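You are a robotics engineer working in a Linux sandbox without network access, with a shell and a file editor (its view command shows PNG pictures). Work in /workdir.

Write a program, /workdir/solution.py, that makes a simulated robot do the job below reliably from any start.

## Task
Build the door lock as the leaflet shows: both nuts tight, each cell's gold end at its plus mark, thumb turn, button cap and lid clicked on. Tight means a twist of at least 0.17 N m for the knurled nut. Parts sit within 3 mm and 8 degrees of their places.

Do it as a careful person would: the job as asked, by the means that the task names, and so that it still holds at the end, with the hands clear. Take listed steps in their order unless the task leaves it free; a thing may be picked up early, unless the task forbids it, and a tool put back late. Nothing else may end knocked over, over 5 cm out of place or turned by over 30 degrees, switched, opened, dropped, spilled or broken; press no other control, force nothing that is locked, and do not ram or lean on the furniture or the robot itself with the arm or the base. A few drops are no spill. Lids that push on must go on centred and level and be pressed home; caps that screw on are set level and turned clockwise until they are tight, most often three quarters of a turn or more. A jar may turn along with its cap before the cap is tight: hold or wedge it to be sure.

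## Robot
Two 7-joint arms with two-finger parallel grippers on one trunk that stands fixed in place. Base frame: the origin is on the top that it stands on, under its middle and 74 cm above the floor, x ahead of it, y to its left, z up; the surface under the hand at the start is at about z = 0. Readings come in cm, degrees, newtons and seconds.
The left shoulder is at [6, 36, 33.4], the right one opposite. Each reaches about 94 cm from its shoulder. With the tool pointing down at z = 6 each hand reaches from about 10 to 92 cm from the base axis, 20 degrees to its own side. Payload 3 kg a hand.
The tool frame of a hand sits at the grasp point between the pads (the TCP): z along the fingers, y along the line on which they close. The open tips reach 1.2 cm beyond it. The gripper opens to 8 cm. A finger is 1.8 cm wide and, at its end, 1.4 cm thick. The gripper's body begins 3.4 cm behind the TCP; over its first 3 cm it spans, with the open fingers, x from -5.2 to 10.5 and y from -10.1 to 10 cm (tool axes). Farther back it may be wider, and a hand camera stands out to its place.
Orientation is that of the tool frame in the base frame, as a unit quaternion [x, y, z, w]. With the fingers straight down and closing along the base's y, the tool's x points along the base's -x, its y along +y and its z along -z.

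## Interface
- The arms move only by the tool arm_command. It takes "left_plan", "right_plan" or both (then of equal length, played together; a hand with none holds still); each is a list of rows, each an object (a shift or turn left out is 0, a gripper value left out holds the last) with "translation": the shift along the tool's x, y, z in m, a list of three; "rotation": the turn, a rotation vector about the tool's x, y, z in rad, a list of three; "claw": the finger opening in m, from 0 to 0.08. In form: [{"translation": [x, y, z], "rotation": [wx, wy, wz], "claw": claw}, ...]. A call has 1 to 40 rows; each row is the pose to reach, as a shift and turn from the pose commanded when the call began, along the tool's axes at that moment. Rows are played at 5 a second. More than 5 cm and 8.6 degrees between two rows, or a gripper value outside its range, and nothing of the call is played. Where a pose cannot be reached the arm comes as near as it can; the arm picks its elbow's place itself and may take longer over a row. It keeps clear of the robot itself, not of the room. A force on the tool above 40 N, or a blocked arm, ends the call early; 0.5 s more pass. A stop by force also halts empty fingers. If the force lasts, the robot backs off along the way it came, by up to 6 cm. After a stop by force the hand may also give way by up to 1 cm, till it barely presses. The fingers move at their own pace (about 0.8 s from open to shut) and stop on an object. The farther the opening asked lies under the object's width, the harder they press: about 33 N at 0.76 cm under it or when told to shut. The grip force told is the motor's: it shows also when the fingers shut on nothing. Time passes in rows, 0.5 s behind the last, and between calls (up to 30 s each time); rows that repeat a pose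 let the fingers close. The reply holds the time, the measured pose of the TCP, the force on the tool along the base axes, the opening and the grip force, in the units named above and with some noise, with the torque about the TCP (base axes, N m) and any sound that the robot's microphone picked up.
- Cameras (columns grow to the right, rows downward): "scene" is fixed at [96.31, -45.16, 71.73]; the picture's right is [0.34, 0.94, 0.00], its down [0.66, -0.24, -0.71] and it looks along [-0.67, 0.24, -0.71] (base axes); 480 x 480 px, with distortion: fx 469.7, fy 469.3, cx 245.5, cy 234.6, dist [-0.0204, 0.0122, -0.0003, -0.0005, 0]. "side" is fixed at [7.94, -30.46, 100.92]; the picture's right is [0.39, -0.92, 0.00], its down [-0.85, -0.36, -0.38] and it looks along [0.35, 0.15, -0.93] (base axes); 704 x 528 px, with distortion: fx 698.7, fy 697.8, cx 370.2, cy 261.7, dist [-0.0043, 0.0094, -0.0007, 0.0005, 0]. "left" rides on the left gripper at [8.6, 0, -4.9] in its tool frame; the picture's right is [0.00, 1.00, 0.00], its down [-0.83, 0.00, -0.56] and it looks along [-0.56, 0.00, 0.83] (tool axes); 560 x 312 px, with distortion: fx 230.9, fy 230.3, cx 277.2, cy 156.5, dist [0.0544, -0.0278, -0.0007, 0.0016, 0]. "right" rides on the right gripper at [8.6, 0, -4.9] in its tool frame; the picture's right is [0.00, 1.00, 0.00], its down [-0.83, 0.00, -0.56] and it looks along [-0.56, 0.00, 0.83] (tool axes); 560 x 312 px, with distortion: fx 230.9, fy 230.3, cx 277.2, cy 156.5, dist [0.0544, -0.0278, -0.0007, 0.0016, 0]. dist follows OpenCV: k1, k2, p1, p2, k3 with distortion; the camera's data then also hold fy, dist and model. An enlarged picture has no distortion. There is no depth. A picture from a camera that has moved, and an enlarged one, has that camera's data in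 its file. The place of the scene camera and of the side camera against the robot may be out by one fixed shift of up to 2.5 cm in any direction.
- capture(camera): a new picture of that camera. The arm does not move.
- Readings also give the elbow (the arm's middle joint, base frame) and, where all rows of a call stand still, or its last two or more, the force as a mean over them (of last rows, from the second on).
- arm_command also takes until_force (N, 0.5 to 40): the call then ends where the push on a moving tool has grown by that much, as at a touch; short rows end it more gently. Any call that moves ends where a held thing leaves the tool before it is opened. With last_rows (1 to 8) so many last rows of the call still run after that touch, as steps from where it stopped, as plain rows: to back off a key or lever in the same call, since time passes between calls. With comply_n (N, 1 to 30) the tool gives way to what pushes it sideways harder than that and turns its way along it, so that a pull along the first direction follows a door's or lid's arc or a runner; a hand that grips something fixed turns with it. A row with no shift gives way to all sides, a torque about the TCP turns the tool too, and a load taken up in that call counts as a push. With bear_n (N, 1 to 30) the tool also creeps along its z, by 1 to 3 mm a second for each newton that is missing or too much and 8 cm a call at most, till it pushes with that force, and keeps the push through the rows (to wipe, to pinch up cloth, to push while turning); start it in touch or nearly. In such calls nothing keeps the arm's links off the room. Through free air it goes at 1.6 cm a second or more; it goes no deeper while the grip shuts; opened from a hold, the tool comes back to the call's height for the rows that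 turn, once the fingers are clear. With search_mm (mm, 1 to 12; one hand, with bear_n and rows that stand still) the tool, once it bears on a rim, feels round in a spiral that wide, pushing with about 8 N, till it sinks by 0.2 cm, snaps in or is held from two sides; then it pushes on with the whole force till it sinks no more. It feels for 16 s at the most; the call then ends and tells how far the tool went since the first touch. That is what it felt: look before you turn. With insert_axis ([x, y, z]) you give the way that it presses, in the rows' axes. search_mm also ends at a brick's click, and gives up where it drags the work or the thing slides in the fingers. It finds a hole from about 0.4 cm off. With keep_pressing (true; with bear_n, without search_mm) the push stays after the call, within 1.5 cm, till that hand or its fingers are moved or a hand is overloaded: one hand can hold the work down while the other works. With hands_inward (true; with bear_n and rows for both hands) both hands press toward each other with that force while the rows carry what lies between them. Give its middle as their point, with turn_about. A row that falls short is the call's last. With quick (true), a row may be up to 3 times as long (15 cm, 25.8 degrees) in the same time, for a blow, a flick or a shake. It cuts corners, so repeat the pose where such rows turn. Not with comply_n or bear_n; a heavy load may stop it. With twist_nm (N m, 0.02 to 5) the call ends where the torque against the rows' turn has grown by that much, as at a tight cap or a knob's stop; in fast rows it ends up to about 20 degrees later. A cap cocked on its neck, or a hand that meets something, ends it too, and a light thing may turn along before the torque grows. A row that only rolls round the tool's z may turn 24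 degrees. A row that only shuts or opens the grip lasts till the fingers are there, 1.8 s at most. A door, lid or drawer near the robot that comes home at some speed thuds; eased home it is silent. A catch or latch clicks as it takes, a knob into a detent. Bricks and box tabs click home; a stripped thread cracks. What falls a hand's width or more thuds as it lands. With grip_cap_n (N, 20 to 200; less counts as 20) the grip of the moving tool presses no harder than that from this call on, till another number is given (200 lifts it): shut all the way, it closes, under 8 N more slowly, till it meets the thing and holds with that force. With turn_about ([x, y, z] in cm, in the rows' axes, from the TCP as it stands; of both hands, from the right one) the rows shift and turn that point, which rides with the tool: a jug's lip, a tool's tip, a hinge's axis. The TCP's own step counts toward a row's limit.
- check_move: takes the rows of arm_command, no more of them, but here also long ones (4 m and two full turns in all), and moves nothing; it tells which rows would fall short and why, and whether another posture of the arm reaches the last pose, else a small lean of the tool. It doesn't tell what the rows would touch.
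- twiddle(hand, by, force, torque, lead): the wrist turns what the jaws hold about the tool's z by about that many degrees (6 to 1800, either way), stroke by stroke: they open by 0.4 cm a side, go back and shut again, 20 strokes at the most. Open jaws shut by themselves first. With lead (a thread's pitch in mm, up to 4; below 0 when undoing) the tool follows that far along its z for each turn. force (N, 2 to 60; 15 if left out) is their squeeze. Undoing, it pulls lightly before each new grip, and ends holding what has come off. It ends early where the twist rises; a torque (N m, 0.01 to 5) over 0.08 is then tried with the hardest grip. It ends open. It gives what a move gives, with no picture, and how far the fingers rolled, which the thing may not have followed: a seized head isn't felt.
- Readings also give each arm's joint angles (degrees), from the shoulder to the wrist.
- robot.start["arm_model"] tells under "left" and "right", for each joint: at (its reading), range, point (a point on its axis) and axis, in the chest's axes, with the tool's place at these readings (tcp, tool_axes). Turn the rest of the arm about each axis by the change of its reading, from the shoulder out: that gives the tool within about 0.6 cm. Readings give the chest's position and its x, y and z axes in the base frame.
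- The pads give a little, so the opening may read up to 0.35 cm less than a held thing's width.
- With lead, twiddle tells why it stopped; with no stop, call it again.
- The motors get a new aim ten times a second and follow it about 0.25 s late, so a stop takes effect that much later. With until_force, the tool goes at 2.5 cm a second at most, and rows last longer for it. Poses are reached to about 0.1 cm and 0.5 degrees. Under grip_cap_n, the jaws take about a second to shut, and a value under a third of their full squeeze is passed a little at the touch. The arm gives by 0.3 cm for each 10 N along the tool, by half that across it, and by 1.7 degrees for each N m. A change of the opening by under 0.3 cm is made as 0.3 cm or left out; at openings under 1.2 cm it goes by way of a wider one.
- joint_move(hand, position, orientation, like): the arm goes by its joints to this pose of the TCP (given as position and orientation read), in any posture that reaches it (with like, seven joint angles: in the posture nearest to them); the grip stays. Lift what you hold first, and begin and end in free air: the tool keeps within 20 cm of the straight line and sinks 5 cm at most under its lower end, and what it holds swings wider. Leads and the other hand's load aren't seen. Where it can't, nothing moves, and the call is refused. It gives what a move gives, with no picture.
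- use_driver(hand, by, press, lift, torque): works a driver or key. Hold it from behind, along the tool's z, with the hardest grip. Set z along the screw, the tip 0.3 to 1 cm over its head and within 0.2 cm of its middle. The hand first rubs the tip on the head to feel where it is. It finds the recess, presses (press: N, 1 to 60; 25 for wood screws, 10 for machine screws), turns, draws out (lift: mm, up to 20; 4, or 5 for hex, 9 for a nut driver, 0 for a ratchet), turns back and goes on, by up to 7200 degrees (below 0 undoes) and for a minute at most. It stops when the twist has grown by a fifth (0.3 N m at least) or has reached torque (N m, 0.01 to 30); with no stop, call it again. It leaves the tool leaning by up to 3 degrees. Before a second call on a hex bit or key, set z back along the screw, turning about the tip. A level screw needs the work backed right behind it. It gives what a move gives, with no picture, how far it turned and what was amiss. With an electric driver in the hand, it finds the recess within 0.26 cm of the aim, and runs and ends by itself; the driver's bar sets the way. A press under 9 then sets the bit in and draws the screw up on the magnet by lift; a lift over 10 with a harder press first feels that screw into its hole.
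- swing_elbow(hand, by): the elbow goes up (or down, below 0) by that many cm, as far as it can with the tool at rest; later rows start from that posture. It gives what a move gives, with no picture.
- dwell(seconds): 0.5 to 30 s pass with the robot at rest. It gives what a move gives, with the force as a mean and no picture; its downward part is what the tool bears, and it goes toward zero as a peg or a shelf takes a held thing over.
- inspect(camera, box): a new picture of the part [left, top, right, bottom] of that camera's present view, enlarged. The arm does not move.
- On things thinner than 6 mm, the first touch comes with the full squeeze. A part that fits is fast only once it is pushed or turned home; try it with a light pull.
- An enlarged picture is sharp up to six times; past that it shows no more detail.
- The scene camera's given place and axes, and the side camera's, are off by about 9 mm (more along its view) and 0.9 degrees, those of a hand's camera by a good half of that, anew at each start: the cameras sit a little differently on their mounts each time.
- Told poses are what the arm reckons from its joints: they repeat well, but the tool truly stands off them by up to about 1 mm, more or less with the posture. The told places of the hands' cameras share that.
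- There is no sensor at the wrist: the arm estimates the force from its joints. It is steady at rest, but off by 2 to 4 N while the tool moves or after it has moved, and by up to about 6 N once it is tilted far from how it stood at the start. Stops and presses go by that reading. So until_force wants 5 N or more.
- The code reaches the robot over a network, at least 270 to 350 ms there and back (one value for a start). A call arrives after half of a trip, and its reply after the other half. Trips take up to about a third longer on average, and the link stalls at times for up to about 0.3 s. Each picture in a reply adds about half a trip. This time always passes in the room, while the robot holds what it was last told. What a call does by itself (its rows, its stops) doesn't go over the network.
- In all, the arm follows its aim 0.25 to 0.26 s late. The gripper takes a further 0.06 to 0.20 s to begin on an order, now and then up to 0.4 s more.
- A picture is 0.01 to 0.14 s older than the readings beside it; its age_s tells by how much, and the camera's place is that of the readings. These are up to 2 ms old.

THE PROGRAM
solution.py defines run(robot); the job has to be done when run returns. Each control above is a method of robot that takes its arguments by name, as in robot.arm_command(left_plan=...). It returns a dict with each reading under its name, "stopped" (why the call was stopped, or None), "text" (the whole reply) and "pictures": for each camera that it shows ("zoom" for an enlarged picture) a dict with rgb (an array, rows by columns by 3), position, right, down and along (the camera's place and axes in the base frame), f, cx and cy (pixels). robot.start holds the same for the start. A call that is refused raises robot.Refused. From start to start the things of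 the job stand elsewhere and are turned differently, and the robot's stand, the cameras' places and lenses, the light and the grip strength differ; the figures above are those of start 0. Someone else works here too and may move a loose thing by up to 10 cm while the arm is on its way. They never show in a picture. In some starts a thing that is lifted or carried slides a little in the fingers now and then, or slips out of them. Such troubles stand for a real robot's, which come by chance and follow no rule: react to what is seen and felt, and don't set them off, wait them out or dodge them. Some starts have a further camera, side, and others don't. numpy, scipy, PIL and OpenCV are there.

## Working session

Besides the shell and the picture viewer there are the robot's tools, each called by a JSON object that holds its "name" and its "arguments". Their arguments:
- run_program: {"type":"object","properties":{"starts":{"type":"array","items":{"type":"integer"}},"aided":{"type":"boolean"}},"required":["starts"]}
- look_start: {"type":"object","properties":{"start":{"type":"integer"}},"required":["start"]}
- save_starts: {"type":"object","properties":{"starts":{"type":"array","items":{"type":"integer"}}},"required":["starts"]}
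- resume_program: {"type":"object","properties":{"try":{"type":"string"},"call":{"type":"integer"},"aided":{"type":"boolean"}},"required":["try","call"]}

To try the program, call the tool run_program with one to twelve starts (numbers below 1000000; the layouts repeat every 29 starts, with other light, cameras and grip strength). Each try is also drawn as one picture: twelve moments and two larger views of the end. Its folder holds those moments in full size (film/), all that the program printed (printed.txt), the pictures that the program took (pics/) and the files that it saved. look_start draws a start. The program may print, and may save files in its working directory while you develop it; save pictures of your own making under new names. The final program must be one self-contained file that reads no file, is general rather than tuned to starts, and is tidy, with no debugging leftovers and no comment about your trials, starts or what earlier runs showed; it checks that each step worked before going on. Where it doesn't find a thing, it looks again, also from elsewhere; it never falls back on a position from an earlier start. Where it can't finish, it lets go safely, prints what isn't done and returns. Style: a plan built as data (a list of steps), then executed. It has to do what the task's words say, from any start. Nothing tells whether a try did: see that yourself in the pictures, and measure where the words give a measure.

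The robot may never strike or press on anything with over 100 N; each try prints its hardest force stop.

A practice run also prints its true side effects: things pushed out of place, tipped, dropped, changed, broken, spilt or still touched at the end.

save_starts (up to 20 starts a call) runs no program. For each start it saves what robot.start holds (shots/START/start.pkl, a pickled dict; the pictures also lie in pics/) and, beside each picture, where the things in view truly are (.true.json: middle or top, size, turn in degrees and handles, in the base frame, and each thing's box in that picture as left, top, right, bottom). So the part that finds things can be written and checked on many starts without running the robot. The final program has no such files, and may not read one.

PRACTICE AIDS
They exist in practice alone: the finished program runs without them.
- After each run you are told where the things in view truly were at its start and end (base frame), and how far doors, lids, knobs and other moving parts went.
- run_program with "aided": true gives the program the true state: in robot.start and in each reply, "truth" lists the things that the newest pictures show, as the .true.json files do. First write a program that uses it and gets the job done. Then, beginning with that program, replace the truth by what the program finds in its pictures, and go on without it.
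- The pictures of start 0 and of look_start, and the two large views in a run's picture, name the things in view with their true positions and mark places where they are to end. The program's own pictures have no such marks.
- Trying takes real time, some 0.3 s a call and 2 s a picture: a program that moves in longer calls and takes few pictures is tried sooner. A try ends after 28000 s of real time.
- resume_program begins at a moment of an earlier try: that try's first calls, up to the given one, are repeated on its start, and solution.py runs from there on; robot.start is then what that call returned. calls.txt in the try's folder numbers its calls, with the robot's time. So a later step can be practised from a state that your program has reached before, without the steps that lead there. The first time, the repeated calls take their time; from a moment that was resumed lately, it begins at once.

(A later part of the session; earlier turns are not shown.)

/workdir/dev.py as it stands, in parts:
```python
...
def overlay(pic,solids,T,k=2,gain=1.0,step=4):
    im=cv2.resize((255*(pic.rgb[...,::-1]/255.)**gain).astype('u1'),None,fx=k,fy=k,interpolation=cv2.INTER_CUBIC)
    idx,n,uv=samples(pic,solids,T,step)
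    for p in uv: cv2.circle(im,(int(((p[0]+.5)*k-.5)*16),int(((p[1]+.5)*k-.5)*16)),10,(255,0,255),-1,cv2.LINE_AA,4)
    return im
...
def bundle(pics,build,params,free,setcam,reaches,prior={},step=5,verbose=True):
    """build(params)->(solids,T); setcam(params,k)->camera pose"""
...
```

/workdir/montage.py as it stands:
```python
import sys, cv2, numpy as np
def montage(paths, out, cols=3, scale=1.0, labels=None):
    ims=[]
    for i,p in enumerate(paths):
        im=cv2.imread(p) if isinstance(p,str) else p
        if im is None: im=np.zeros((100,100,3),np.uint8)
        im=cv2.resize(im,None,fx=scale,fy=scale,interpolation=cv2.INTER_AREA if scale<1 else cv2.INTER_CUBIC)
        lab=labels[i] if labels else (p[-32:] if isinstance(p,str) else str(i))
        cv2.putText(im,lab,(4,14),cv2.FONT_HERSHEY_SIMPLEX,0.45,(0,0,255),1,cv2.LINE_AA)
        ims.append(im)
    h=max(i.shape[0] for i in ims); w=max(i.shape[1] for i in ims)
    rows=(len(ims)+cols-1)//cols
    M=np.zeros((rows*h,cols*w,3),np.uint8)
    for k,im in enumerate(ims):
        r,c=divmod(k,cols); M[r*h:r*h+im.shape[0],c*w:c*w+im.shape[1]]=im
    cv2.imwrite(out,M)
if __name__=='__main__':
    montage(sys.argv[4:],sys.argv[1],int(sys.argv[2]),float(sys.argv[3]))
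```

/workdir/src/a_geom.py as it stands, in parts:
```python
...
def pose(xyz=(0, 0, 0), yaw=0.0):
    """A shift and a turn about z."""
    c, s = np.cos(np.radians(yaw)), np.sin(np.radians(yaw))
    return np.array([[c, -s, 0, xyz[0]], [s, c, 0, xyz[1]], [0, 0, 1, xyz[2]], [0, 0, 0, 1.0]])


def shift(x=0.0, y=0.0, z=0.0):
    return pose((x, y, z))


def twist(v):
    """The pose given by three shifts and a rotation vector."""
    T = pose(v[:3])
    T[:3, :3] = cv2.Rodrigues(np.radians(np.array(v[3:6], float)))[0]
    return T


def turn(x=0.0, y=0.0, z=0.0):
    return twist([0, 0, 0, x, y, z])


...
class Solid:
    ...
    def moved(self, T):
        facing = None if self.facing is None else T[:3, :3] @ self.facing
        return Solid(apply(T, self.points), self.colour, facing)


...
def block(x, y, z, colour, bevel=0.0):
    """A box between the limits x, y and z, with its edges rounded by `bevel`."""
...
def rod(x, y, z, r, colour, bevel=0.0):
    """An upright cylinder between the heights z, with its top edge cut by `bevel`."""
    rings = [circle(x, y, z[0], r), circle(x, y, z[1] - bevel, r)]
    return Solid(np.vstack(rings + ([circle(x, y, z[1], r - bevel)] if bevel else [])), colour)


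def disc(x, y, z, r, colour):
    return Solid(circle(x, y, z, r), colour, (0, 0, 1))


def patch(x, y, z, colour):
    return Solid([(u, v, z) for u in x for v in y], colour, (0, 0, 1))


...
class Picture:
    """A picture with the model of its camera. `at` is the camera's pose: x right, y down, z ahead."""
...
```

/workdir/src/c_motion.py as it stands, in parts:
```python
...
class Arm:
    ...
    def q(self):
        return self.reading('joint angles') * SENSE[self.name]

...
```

View /workdir/view/a.png

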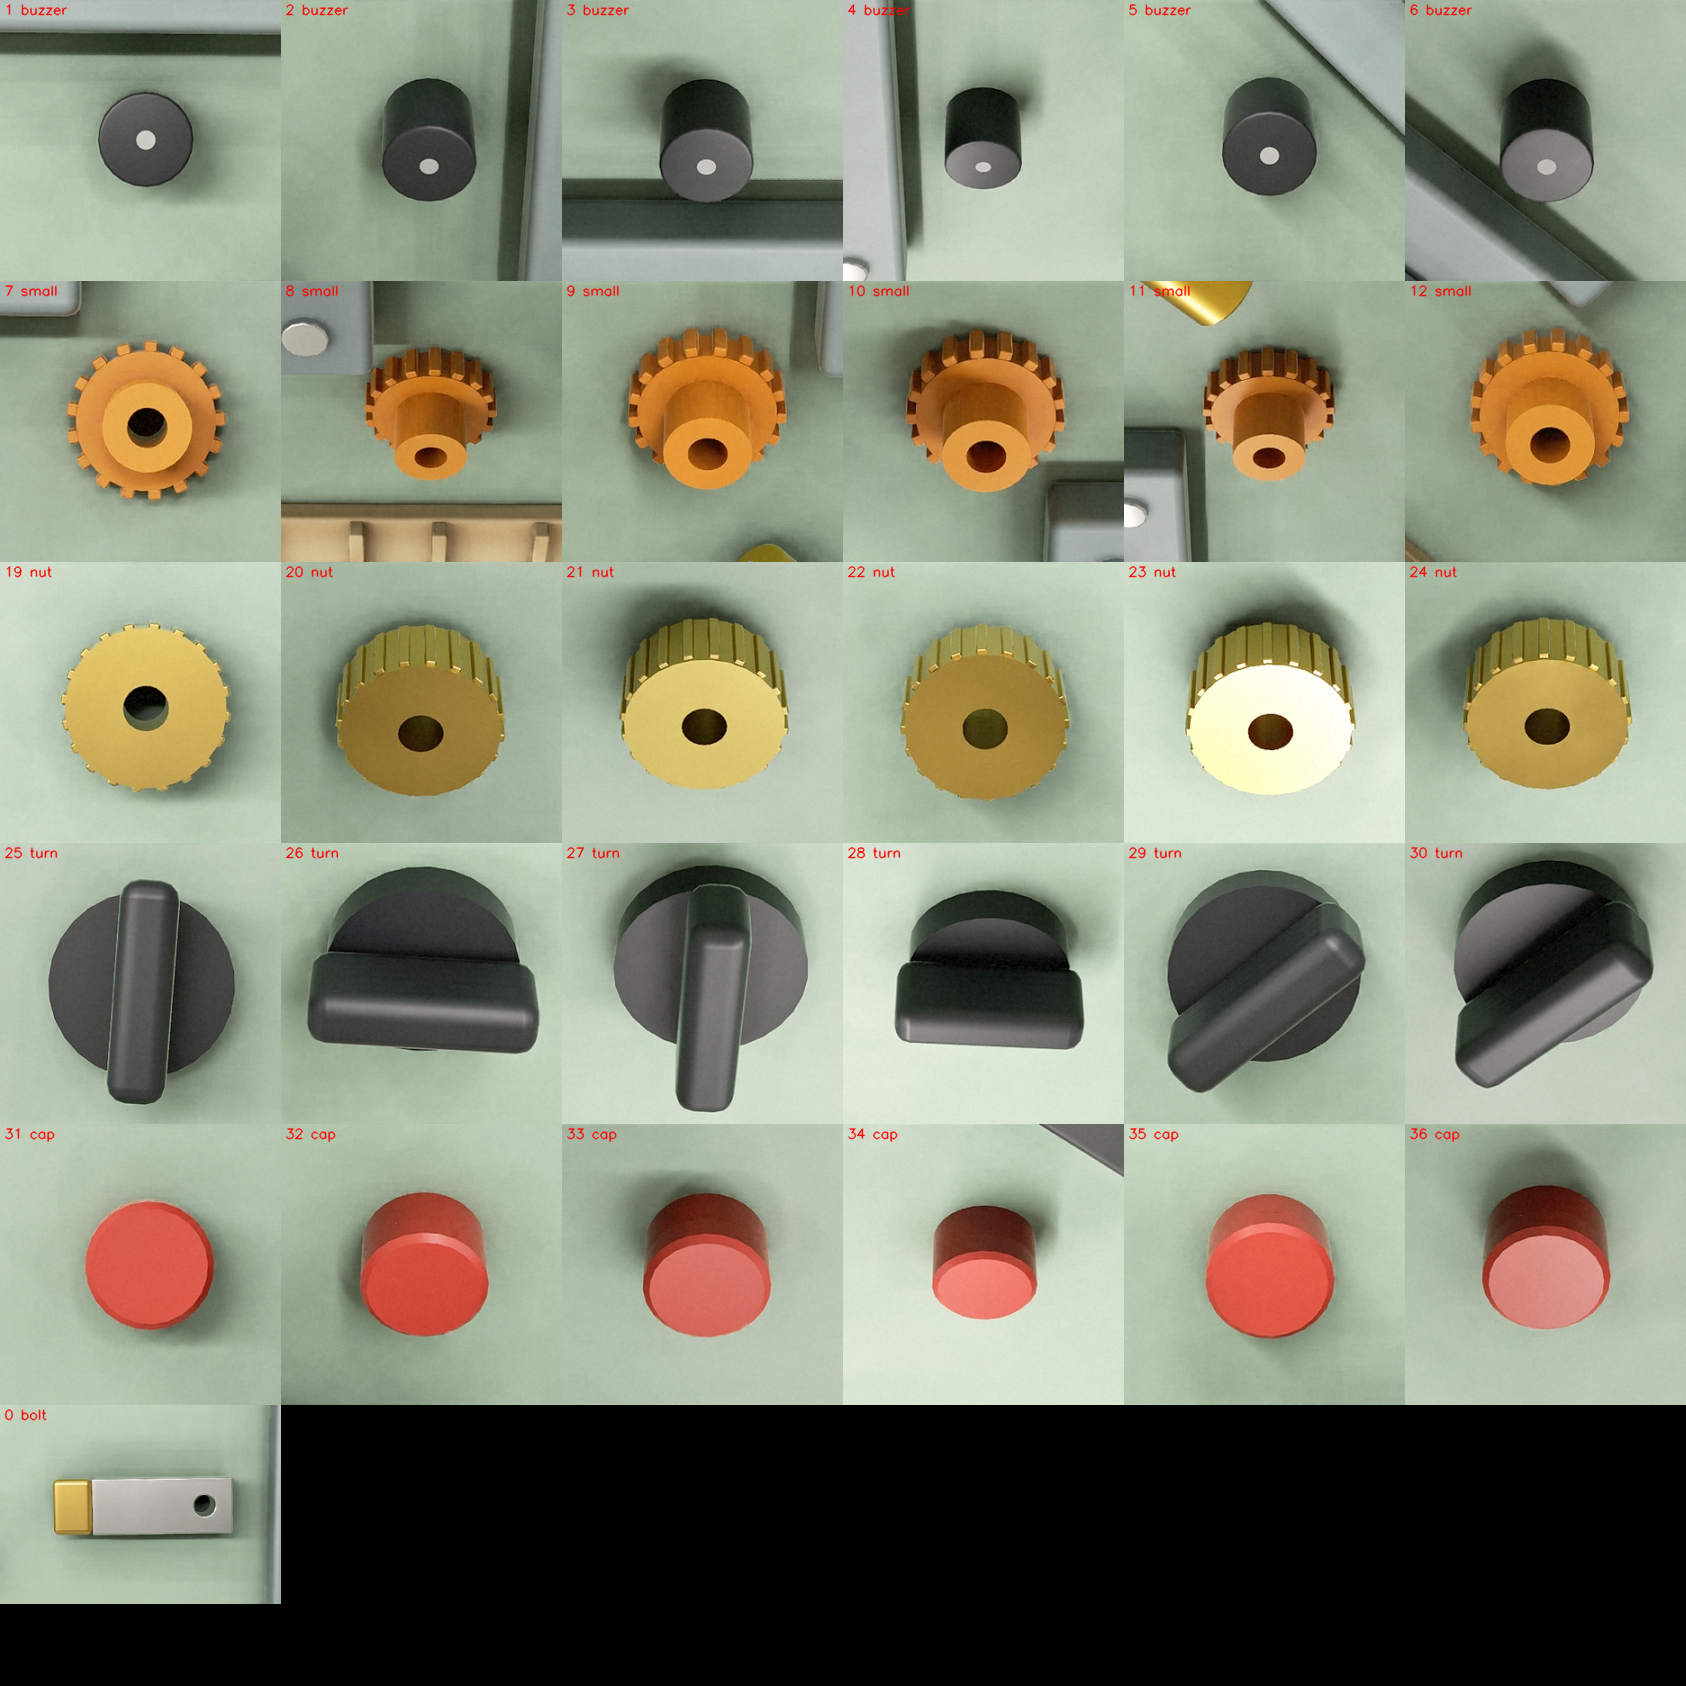

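View /workdir/view/b.png

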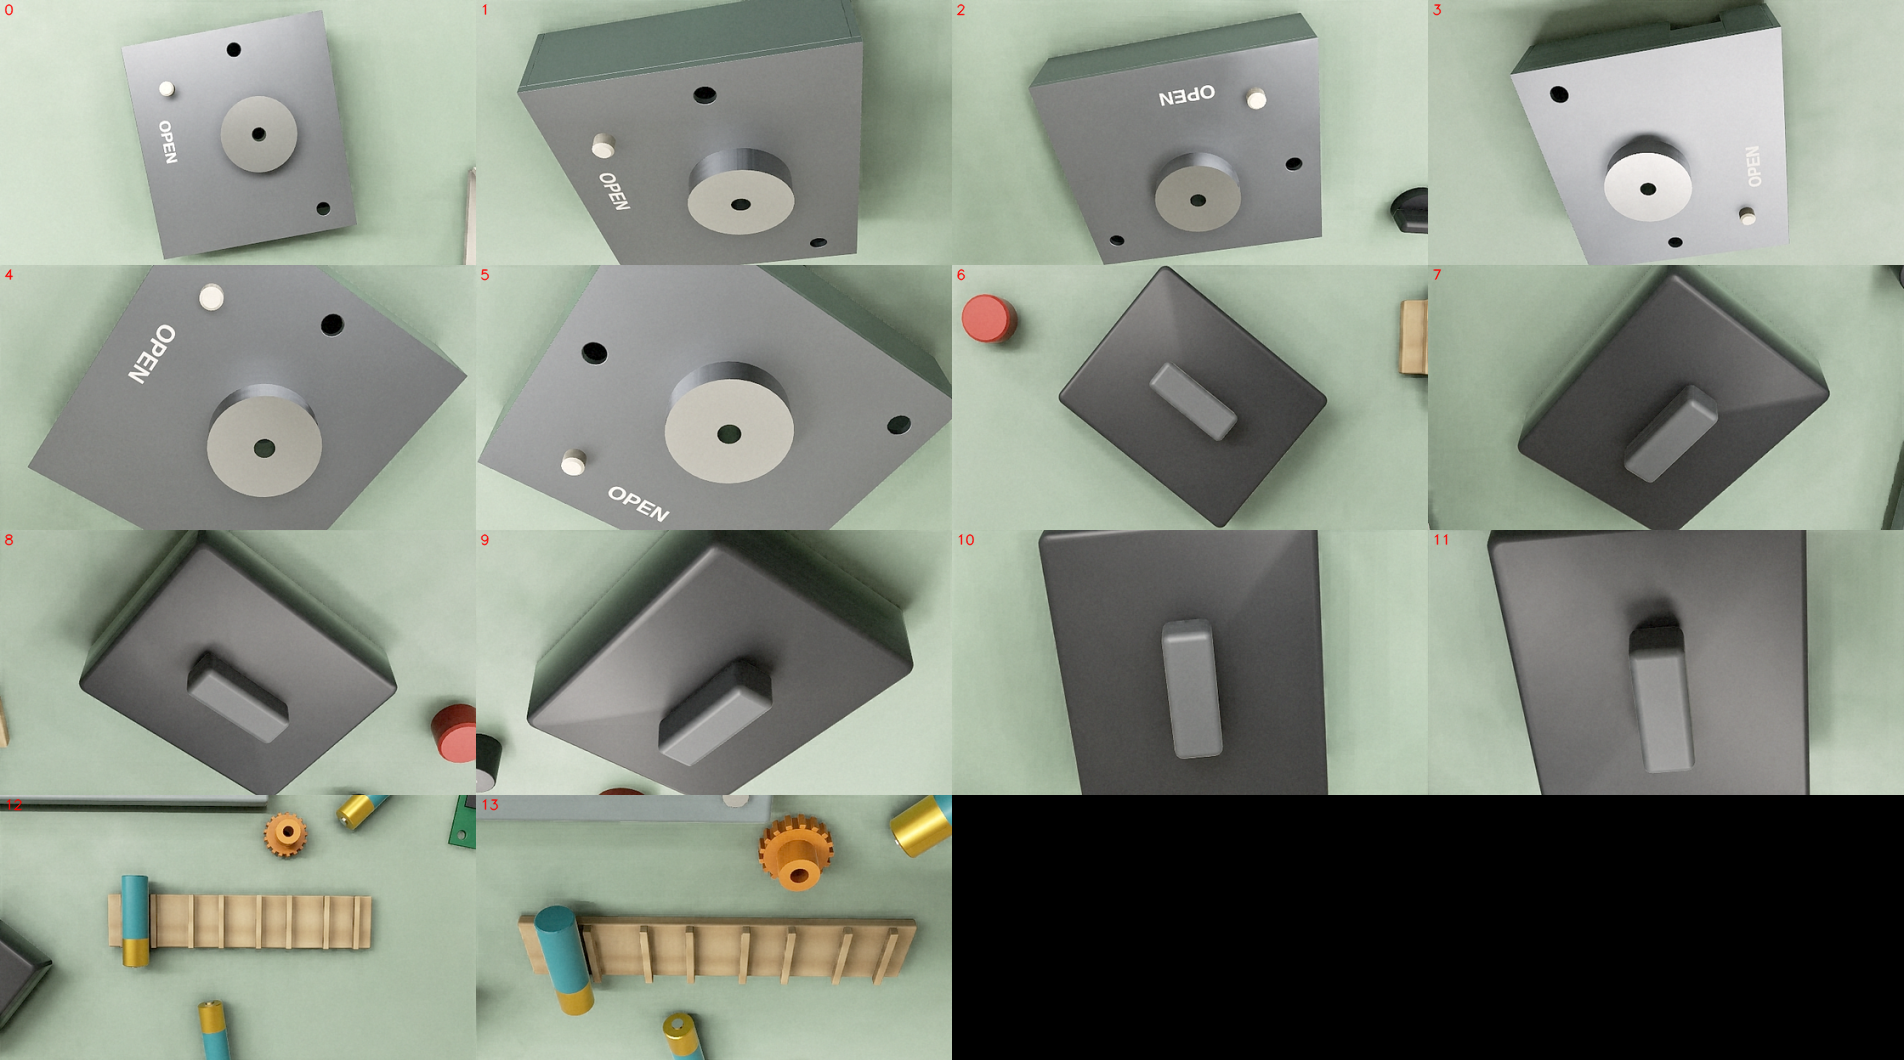

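```bash
cd /workdir; python - <<'E'
from dev import *
L=pickle.load(open('runs/006_start1/log.pkl','rb'))
idx=[94,96,98,100,110,112,114,116,118,120,122,124,126,128,130,132]
g=lambda l:(255*(l['pic']['rgb'][...,::-1]/255.)**.75).astype('u1')
ims=[g(L[i]) for i in idx]
L2=pickle.load(open('runs/008_start1/log.pkl','rb'))
f=[l for l in L2 if l['tag'].startswith('fingers')]
ims+=[g(f[i]) for i in(0,3,7,9)]
montage(ims,'view/a.png',4,0.85,[str(i) for i in idx]+['8','5','1.5','0'])
print([(i,l['tag']) for i,l in enumerate(L) if 'bolt' in l['tag']])
E
```

```text
[(29, 'bolt'), (30, 'bolt'), (31, 'bolt'), (32, 'bolt'), (33, 'bolt'), (34, 'bolt'), (35, 'bolt'), (36, 'bolt')]
```

View /workdir/view/a.png

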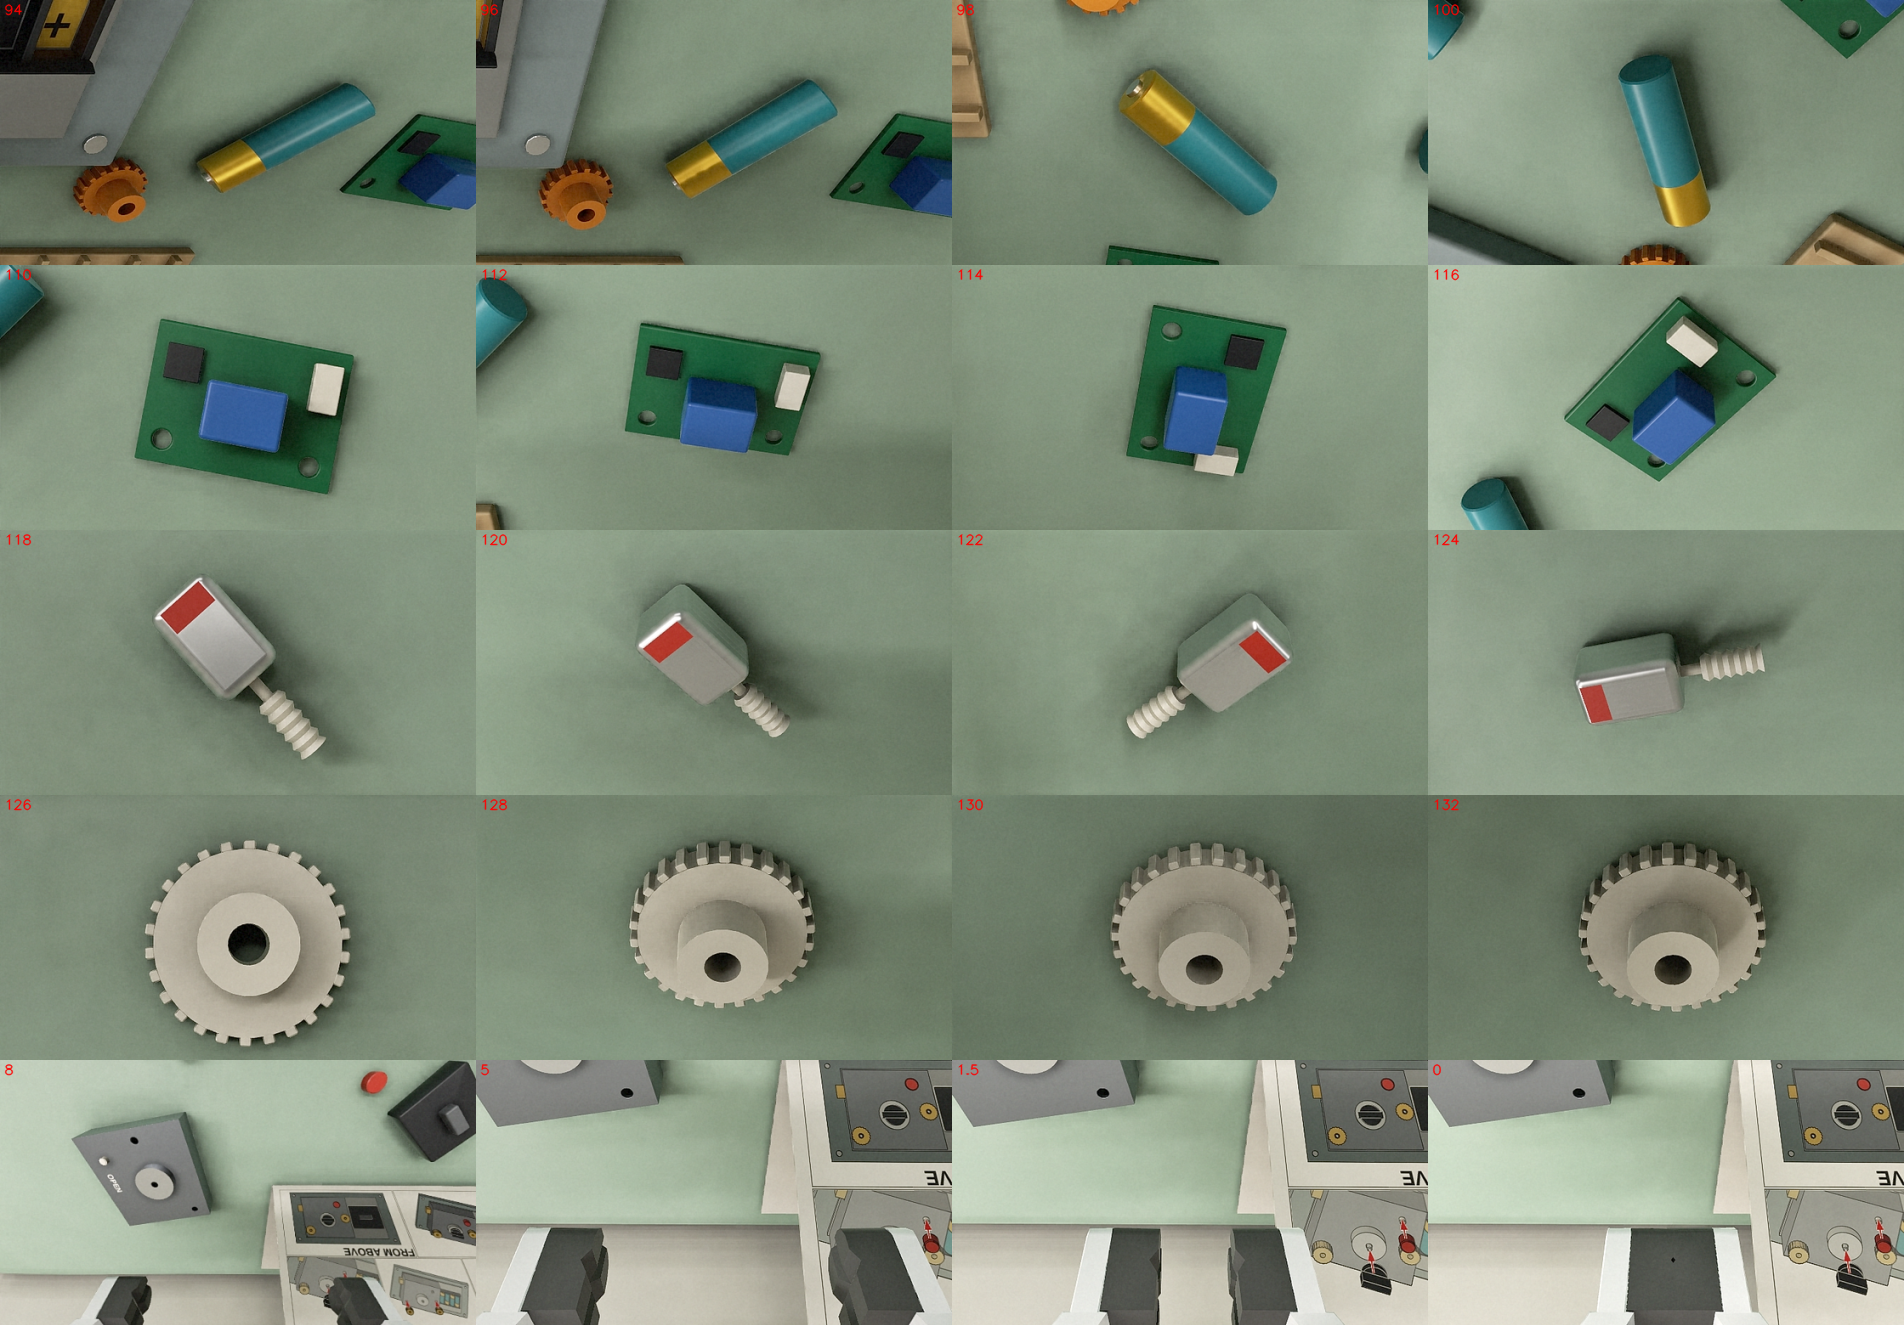

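```bash
cd /workdir; cat > fitparts.py <<'E'
from dev import *
import json,types
L6=pickle.load(open('runs/006_start1/log.pkl','rb')); L8=pickle.load(open('runs/008_start1/log.pkl','rb'))
D=twist([-.274,-.372,1.271,-.043,.395,-.343])
def lying(x,z,r,colour,axis):  # cylinder along axis 0/1
    s=rod(0,0,x,r,colour); T=shift(z=z)@(turn(y=90) if axis==0 else turn(x=-90)); return s.moved(T)
t8=lambda t:[l for l in L8 if l['tag']==t]
M={
'buzzer':(t8('buzzer'),(39.6,-33,2),dict(r=.7,h=1.3,d=.15),lambda p:[rod(0,0,(0,p.h),p.r,''),disc(0,0,p.h,p.d,'')]),
'small':(t8('small'),(39.6,-9.5,0),dict(r=1.03,h=.6,hr=.56,H=1.6,d=.26),lambda p:[rod(0,0,(0,p.h),p.r,''),rod(0,0,(p.h,p.H),p.hr,''),disc(0,0,p.H,p.hr,''),disc(0,0,p.H,p.d,'')]),
'large':([L6[i] for i in(126,128,130,132)],(20.4,3.7,0),dict(r=1.52,h=.6,hr=.75,H=1.6,d=.3),lambda p:[rod(0,0,(0,p.h),p.r,''),rod(0,0,(p.h,p.H),p.hr,''),disc(0,0,p.H,p.hr,''),disc(0,0,p.H,p.d,'')]),
'nut':(t8('nut'),(33,-50.2,0),dict(r=1.13,h=1.4,d=.3,t=1.1),lambda p:[rod(0,0,(0,p.h-.1),p.r,''),disc(0,0,p.h,p.t,''),disc(0,0,p.h,p.d,'')]),
'cap':(t8('cap'),(43.9,-36.3,0),dict(r=.95,h=1.2,b=.11),lambda p:[rod(0,0,(0,p.h),p.r,'',p.b),disc(0,0,p.h,p.r-p.b,'')]),
'turn':(t8('turn'),(40,-55.2,-4),dict(r=1.4,h=.8,l=1.6,w=.4,H=2.2,b=.2,z0=.8),lambda p:[rod(0,0,(0,p.h),p.r,''),block((-p.l,p.l),(-p.w,p.w),(p.z0,p.H),'',p.b)]),
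'bolt':(t8('bolt')+[L6[i] for i in(30,32,34,36)],(31.1,-42.2,-89),dict(x0=-3.2,x1=1.9,x2=3.2,w=1,W=1,h=1.0,H=1.3,hx=-2.2,d=.36,b=.15),lambda p:[block((p.x0,p.x1),(-p.w,p.w),(0,p.h),''),block((p.x1,p.x2),(-p.W,p.W),(0,p.H),'',p.b),disc(p.hx,0,p.h,p.d,'')]),
'cell':([L6[i] for i in(94,96,98,100)],(37.2,-4.5,-136),dict(a=-2.5,b=1.0,c=2.4,d=2.5,r=.7,n=.25),lambda p:[lying((p.a,p.b),.7,p.r,'',1),lying((p.b,p.c),.7,p.r,'',1),lying((p.c,p.d),.7,p.n,'',1)]),
'motor':([L6[i] for i in(118,120,122,124)],(27.3,12.5,42),dict(x0=-2.5,x1=.3,w=.9,h=1.7,b=.25,s=.15,sz=.85,w0=.9,w1=2.5,wr=.38,r0=-2.3,r1=-1.6,rw=.65),lambda p:[block((p.x0,p.x1),(-p.w,p.w),(0,p.h),'',p.b),lying((p.x1,p.w0),p.sz,p.s,'',0),lying((p.w0,p.w1),p.sz,p.wr,'',0),patch((p.r0,p.r1),(-p.rw,p.rw),p.h+.01,'')]),
'board':([L6[i] for i in(110,112,114,116)],(38.7,2.7,80),dict(l=2.5,w=1.8,t=.16,rx=1,ry0=-.85,ry1=.65,H=1.6,hx=1.9,hy=-1.2,d=.27,p0=1.6,p1=2.3,q0=.2,q1=1.4,ph=.7,c0=-2.2,c1=-1.3,e0=.4,e1=1.3,ch=.3),
  lambda p:[block((-p.l,p.l),(-p.w,p.w),(0,p.t),''),block((-p.rx,p.rx),(p.ry0,p.ry1),(p.t,p.H),'',.08),disc(p.hx,p.hy,p.t,p.d,''),disc(-p.hx,p.hy,p.t,p.d,''),block((p.p0,p.p1),(p.q0,p.q1),(p.t,p.ph),''),block((p.c0,p.c1),(p.e0,p.e1),(p.t,p.ch),'')]),
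'cover':(t8('cover'),(54.1,-60.4,11),dict(l=6.3,w=5.8,h=3.3,bx=0,by=1,br=2.1,H=4.5,d=.37,ax=-4.9,ay=.5,cx=5.1,cy=4,e=.42,sx=-3.2,sy=-3.6,sr=.4,sh=4.0),
  lambda p:[block((-p.l,p.l),(-p.w,p.w),(0,p.h),''),rod(p.bx,p.by,(p.h,p.H),p.br,''),disc(p.bx,p.by,p.H,p.br,''),disc(p.bx,p.by,p.H,p.d,''),disc(p.ax,p.ay,p.h,p.e,''),disc(p.cx,p.cy,p.h,p.e,''),rod(p.sx,p.sy,(p.h,p.sh),p.sr,'',.08)]),
'lid':(t8('lid'),(47,-28.1,-129),dict(l=4.15,w=3.35,h=2.0,b=.2,hl=1.6,hw=.5,H=3.2,hb=.15),lambda p:[block((-p.l,p.l),(-p.w,p.w),(0,p.h),'',p.b),block((-p.hl,p.hl),(-p.hw,p.hw),(p.h-.1,p.H),'',p.hb)]),
}
ims=[]
for name in sys.argv[1:] or M:
    logs,(x,y,yaw),shape,f=M[name]; pics=[Picture(l['pic']) for l in logs]
    P=dict(shape,X=x,Y=y,A=yaw); prior={k:(v,.3) for k,v in shape.items()}; prior.update(X=(x,.01),Y=(y,.01),A=(yaw,.5))
    for k in range(len(pics)):
        for j in range(3): P[f'v{k}{j}']=0.; prior[f'v{k}{j}']=(0,.003)
    build=lambda q:(f(types.SimpleNamespace(**q)),pose((q['X'],q['Y'],0),q['A']))
    cam=lambda q,k:shift(*[q[f'v{k}{j}'] for j in range(3)])@pics[k].told@D
    big=name in('cover','board','lid','bolt','motor','cell')
    bundle(pics,build,P,list(P),cam,([.6,.5,.4,.3,.3] if big else [])+[.2,.15,.1,.08,.05,.04],prior,verbose=False)
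    print(name,{k:round(float(v),2) for k,v in P.items() if k[0]!='v'},'view max',round(max(abs(v) for k,v in P.items() if k[0]=='v'),3))
    ims+=[overlay(p,*build(P),k=1,gain=.7,step=6) for p in (pics[0],pics[min(2,len(pics)-1)])]
montage(ims,'view/a.png',4,.85)
E
python fitparts.py
```

```text
buzzer {'r': 0.7, 'h': 1.21, 'd': 0.14, 'X': 39.5, 'Y': -33.04, 'A': 2.09} view max 0.004
small {'r': 1.07, 'h': 0.53, 'hr': 0.65, 'H': 1.53, 'd': 0.29, 'X': 39.51, 'Y': -9.53, 'A': -0.18} view max 0.008
large {'r': 1.65, 'h': 0.53, 'hr': 0.85, 'H': 1.54, 'd': 0.34, 'X': 20.32, 'Y': 3.67, 'A': -0.03} view max 0.006
nut {'r': 1.23, 'h': 1.33, 'd': 0.33, 't': 1.18, 'X': 32.97, 'Y': -50.22, 'A': -0.32} view max 0.007
cap {'r': 0.94, 'h': 1.12, 'b': 0.09, 'X': 43.79, 'Y': -36.32, 'A': 0.02} view max 0.007
turn {'r': 1.52, 'h': 0.54, 'l': 1.69, 'w': 0.44, 'H': 2.16, 'b': 0.29, 'z0': 0.6, 'X': 39.96, 'Y': -55.26, 'A': -3.63} view max 0.006
bolt {'x0': -3.15, 'x1': 1.88, 'x2': 3.17, 'w': 1.01, 'W': 0.9, 'h': 1.16, 'H': 1.07, 'hx': -2.11, 'd': 0.38, 'b': -0.06, 'X': 31.05, 'Y': -42.2, 'A': -89.15} view max 0.002
cell {'a': -2.48, 'b': 0.91, 'c': 2.35, 'd': 2.51, 'r': 0.8, 'n': 0.0, 'X': 37.2, 'Y': -4.5, 'A': -135.71} view max 0.001
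motor {'x0': -2.47, 'x1': 0.15, 'w': 0.94, 'h': 1.65, 'b': 0.25, 's': 0.23, 'sz': 0.84, 'w0': 0.77, 'w1': 2.43, 'wr': 0.34, 'r0': -2.4, 'r1': -1.8, 'rw': 0.61, 'X': 27.28, 'Y': 12.53, 'A': 41.12} view max 0.001
board {'l': 2.49, 'w': 1.79, 't': 0.15, 'rx': 0.95, 'ry0': -0.85, 'ry1': 0.51, 'H': 1.57, 'hx': 1.88, 'hy': -1.16, 'd': 0.26, 'p0': 1.55, 'p1': 2.23, 'q0': 0.23, 'q1': 1.41, 'ph': 0.66, 'c0': -2.48, 'c1': -1.28, 'e0': 0.37, 'e1': 1.26, 'ch': 0.3, 'X': 38.58, 'Y': 2.65, 'A': 79.41} view max 0.004
cover {'l': 6.3, 'w': 5.79, 'h': 3.3, 'bx': -0.11, 'by': 1.0, 'br': 2.09, 'H': 4.43, 'd': 0.39, 'ax': -5.01, 'ay': 0.5, 'cx': 4.98, 'cy': 3.99, 'e': 0.4, 'sx': -3.51, 'sy': -3.59, 'sr': 0.4, 'sh': 3.92, 'X': 54.07, 'Y': -60.44, 'A': 10.74} view max 0.004
lid {'l': 4.23, 'w': 3.33, 'h': 2.17, 'b': 0.35, 'hl': 1.8, 'hw': 0.61, 'H': 3.17, 'hb': 0.22, 'X': 46.94, 'Y': -28.06, 'A': -128.93} view max 0.003
```

View /workdir/view/a.png

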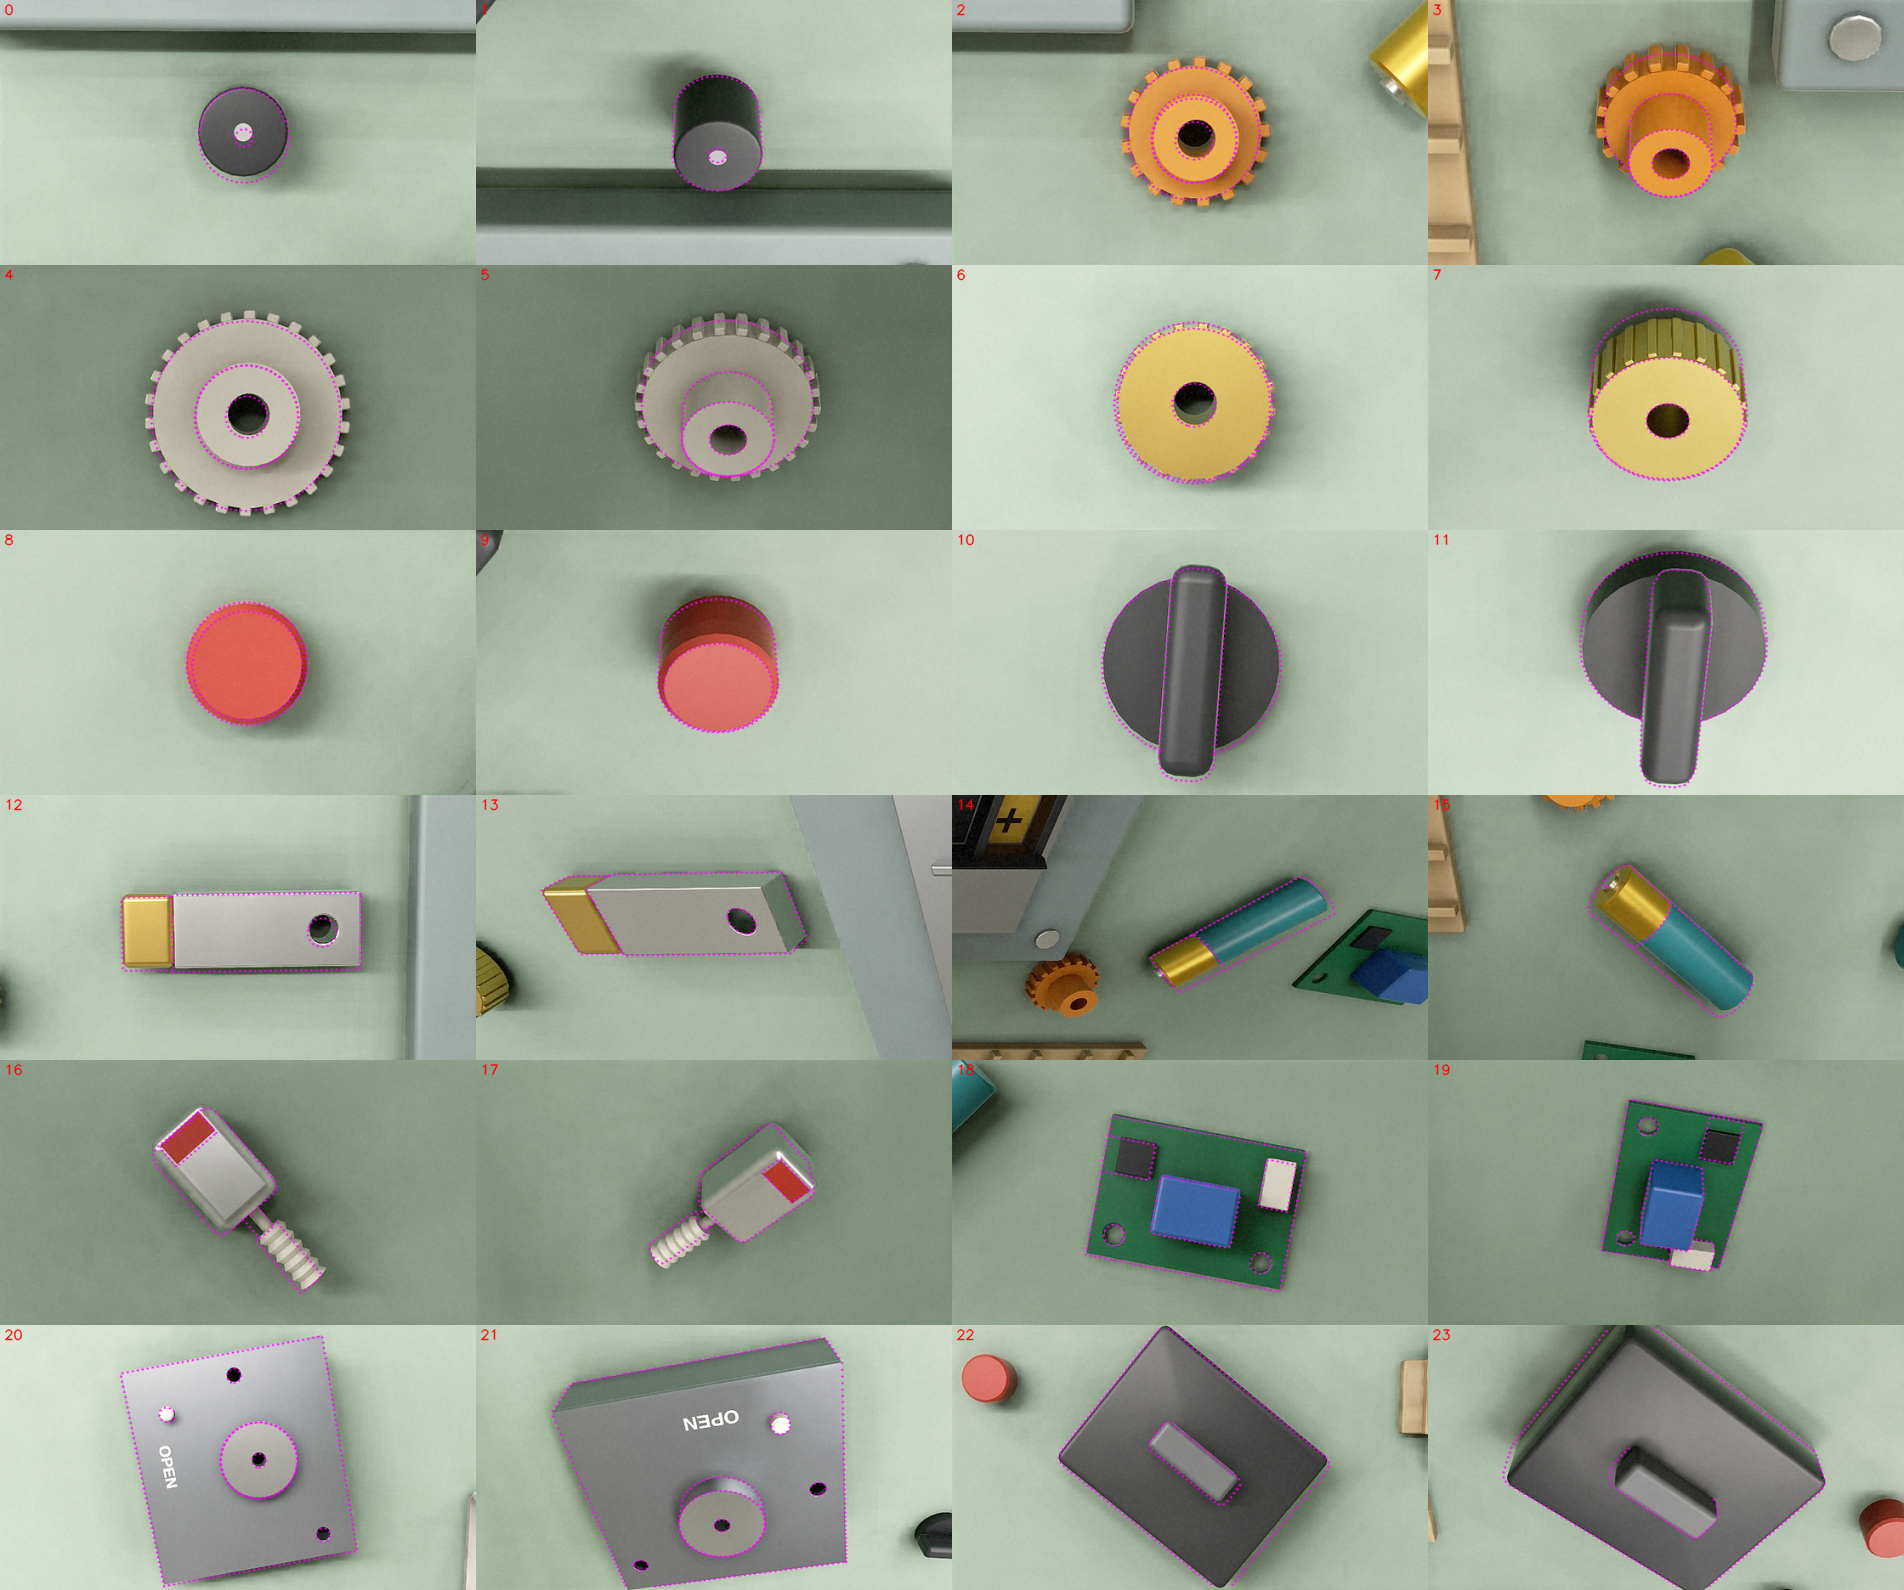

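```bash
cd /workdir; python - <<'E'
s=open('fitparts.py').read()
s=s.replace("prior[f'v{k}{j}']=(0,.003)","prior[f'v{k}{j}']=(0,.03)").replace("X=(x,.01),Y=(y,.01)","X=(x,.003),Y=(y,.003)")
s=s.replace("dict(r=1.13,h=1.4,d=.3,t=1.1),lambda p:[rod(0,0,(0,p.h-.1),p.r,'')","dict(r=1.22,h=1.4,d=.3,t=1.18,z0=.4),lambda p:[rod(0,0,(p.z0,p.h-.05),p.r,'')")
s=s.replace("dict(r=1.03,h=.6,hr=.56,H=1.6,d=.26),lambda p:[rod(0,0,(0,p.h),p.r,'')","dict(r=1.07,h=.6,hr=.65,H=1.6,d=.29),lambda p:[disc(0,0,p.h,p.r,'')")
s=s.replace("dict(r=1.52,h=.6,hr=.75,H=1.6,d=.3),lambda p:[rod(0,0,(0,p.h),p.r,'')","dict(r=1.65,h=.6,hr=.85,H=1.6,d=.34),lambda p:[disc(0,0,p.h,p.r,'')")
s=s.replace("r=1.4,h=.8,l=1.6,w=.4,H=2.2,b=.2,z0=.8","r=1.5,h=.6,l=1.7,w=.45,H=2.2,b=.25,z0=.6")
s=s.replace("w=1,W=1,h=1.0,H=1.3,hx=-2.2,d=.36,b=.15","w=1,W=1,h=1.2,H=1.3,hx=-2.15,d=.38,b=.15")
s=s.replace("c0=-2.2,c1=-1.3,e0=.4,e1=1.3","c0=-2.1,c1=-1.3,e0=.4,e1=1.25").replace("hl=1.6,hw=.5,H=3.2,hb=.15","hl=1.7,hw=.55,H=3.2,hb=.2").replace("h=2.0,b=.2","h=2.2,b=.25")
s=s.replace("x1=.3,w=.9","x1=.15,w=.9").replace("s=.15,sz=.85,w0=.9","s=.12,sz=.85,w0=.8").replace("r0=-2.3,r1=-1.6","r0=-2.35,r1=-1.75")
s=s.replace("    for k in range(len(pics)):","    top={'buzzer':'h','nut':'h','cap':'h','motor':'h','cell':'r'}.get(name,'H'); prior[top]=(shape[top],.0005)\n    for k in range(len(pics)):")
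s=s.replace("([.6,.5,.4,.3,.3] if big else [])+[.2,.15,.1,.08,.05,.04]","([.3,.3] if big else [])+[.2,.15,.12,.1,.08,.06,.05,.04,.04]")
s=s.replace("    bundle(pics","    bundle(pics,build,P,[k for k in P if k[0]=='v' or k=='A'],cam,[.3,.2,.15,.1],prior,verbose=False)\n    bundle(pics").replace("([.3,.3] if big else [])+[.2,.15,","[.15,")
open('fitparts.py','w').write(s)
E
python fitparts.py; python - <<'E'
import json
for t in json.load(open('/workdir/shots/1/pics/000_scene.true.json'))[:20] if isinstance(json.load(open('/workdir/shots/1/pics/000_scene.true.json')),list) else [json.load(open('/workdir/shots/1/pics/000_scene.true.json'))]: print(str(t)[:700])
E
```

```text
buzzer {'r': 0.68, 'h': 1.3, 'd': 0.14, 'X': 39.59, 'Y': -33.0, 'A': 2.04} view max 0.183
small {'r': 1.07, 'h': 0.6, 'hr': 0.65, 'H': 1.6, 'd': 0.29, 'X': 39.59, 'Y': -9.5, 'A': -0.15} view max 0.125
large {'r': 1.64, 'h': 0.6, 'hr': 0.85, 'H': 1.6, 'd': 0.34, 'X': 20.4, 'Y': 3.7, 'A': -0.12} view max 0.124
nut {'r': 1.21, 'h': 1.4, 'd': 0.33, 't': 1.17, 'z0': 0.37, 'X': 33.0, 'Y': -50.2, 'A': -0.85} view max 0.065
cap {'r': 0.94, 'h': 1.2, 'b': 0.1, 'X': 43.89, 'Y': -36.3, 'A': -0.03} view max 0.134
turn {'r': 1.48, 'h': 0.72, 'l': 1.68, 'w': 0.44, 'H': 2.2, 'b': 0.29, 'z0': 0.67, 'X': 40.0, 'Y': -55.2, 'A': -3.59} view max 0.114
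bolt {'x0': -3.15, 'x1': 1.86, 'x2': 3.2, 'w': 1.0, 'W': 0.97, 'h': 1.19, 'H': 1.3, 'hx': -2.13, 'd': 0.38, 'b': 0.2, 'X': 31.1, 'Y': -42.2, 'A': -89.03} view max 0.144
cell {'a': -2.49, 'b': 0.9, 'c': 2.36, 'd': 2.53, 'r': 0.7, 'n': 0.22, 'X': 37.2, 'Y': -4.5, 'A': -135.74} view max 0.094
motor {'x0': -2.62, 'x1': 0.17, 'w': 0.89, 'h': 1.7, 'b': 0.28, 's': 0.16, 'sz': 0.9, 'w0': 0.77, 'w1': 2.41, 'wr': 0.36, 'r0': -2.41, 'r1': -1.82, 'rw': 0.6, 'X': 27.3, 'Y': 12.5, 'A': 42.12} view max 0.095
board {'l': 2.48, 'w': 1.79, 't': 0.18, 'rx': 0.95, 'ry0': -0.89, 'ry1': 0.51, 'H': 1.6, 'hx': 1.91, 'hy': -1.17, 'd': 0.26, 'p0': 1.55, 'p1': 2.23, 'q0': 0.21, 'q1': 1.39, 'ph': 0.67, 'c0': -2.14, 'c1': -1.25, 'e0': 0.35, 'e1': 1.25, 'ch': 0.33, 'X': 38.69, 'Y': 2.7, 'A': 79.48} view max 0.176
cover {'l': 6.27, 'w': 5.77, 'h': 3.39, 'bx': -0.11, 'by': 0.99, 'br': 2.09, 'H': 4.5, 'd': 0.38, 'ax': -4.99, 'ay': 0.49, 'cx': 4.96, 'cy': 3.98, 'e': 0.4, 'sx': -3.49, 'sy': -3.59, 'sr': 0.4, 'sh': 3.98, 'X': 54.1, 'Y': -60.4, 'A': 10.72} view max 0.111
lid {'l': 4.12, 'w': 3.32, 'h': 2.18, 'b': 0.29, 'hl': 1.69, 'hw': 0.6, 'H': 3.2, 'hb': 0.19, 'X': 47.0, 'Y': -28.1, 'A': -128.94} view max 0.164
{'time_s': 0.0, 'things': [{'name': 'dead bolt', 'centre': [31.1, -42.2, 0.7], 'size': [6.4, 2.0, 1.3], 'yaw': -89.0, 'tilt': 0, 'foot_top_z': [0.0, 1.3], 'box': [220, 282, 243, 310]}, {'name': 'round buzzer', 'centre': [39.6, -33.0, 0.7], 'size': [1.4, 1.4, 1.3], 'yaw': 2.0, 'tilt': 0, 'foot_top_z': [0.0, 1.3], 'box': [248, 252, 255, 261]}, {'name': 'worm motor', 'centre': [27.3, 12.5, 0.9], 'size': [5.0, 1.8, 1.7], 'yaw': 42.0, 'tilt': 0, 'foot_top_z': [0.0, 1.7], 'box': [131, 165, 145, 177]}, {'name': 'large gear', 'centre': [20.4, 3.7, 0.8], 'size': [3.0, 3.0, 1.6], 'yaw': 124.0, 'tilt': 0, 'foot_top_z':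 [0.0, 1.6], 'box': [114, 187, 129, 199]}, {'name': 'small gear', 'centre': [39.6, -9
```

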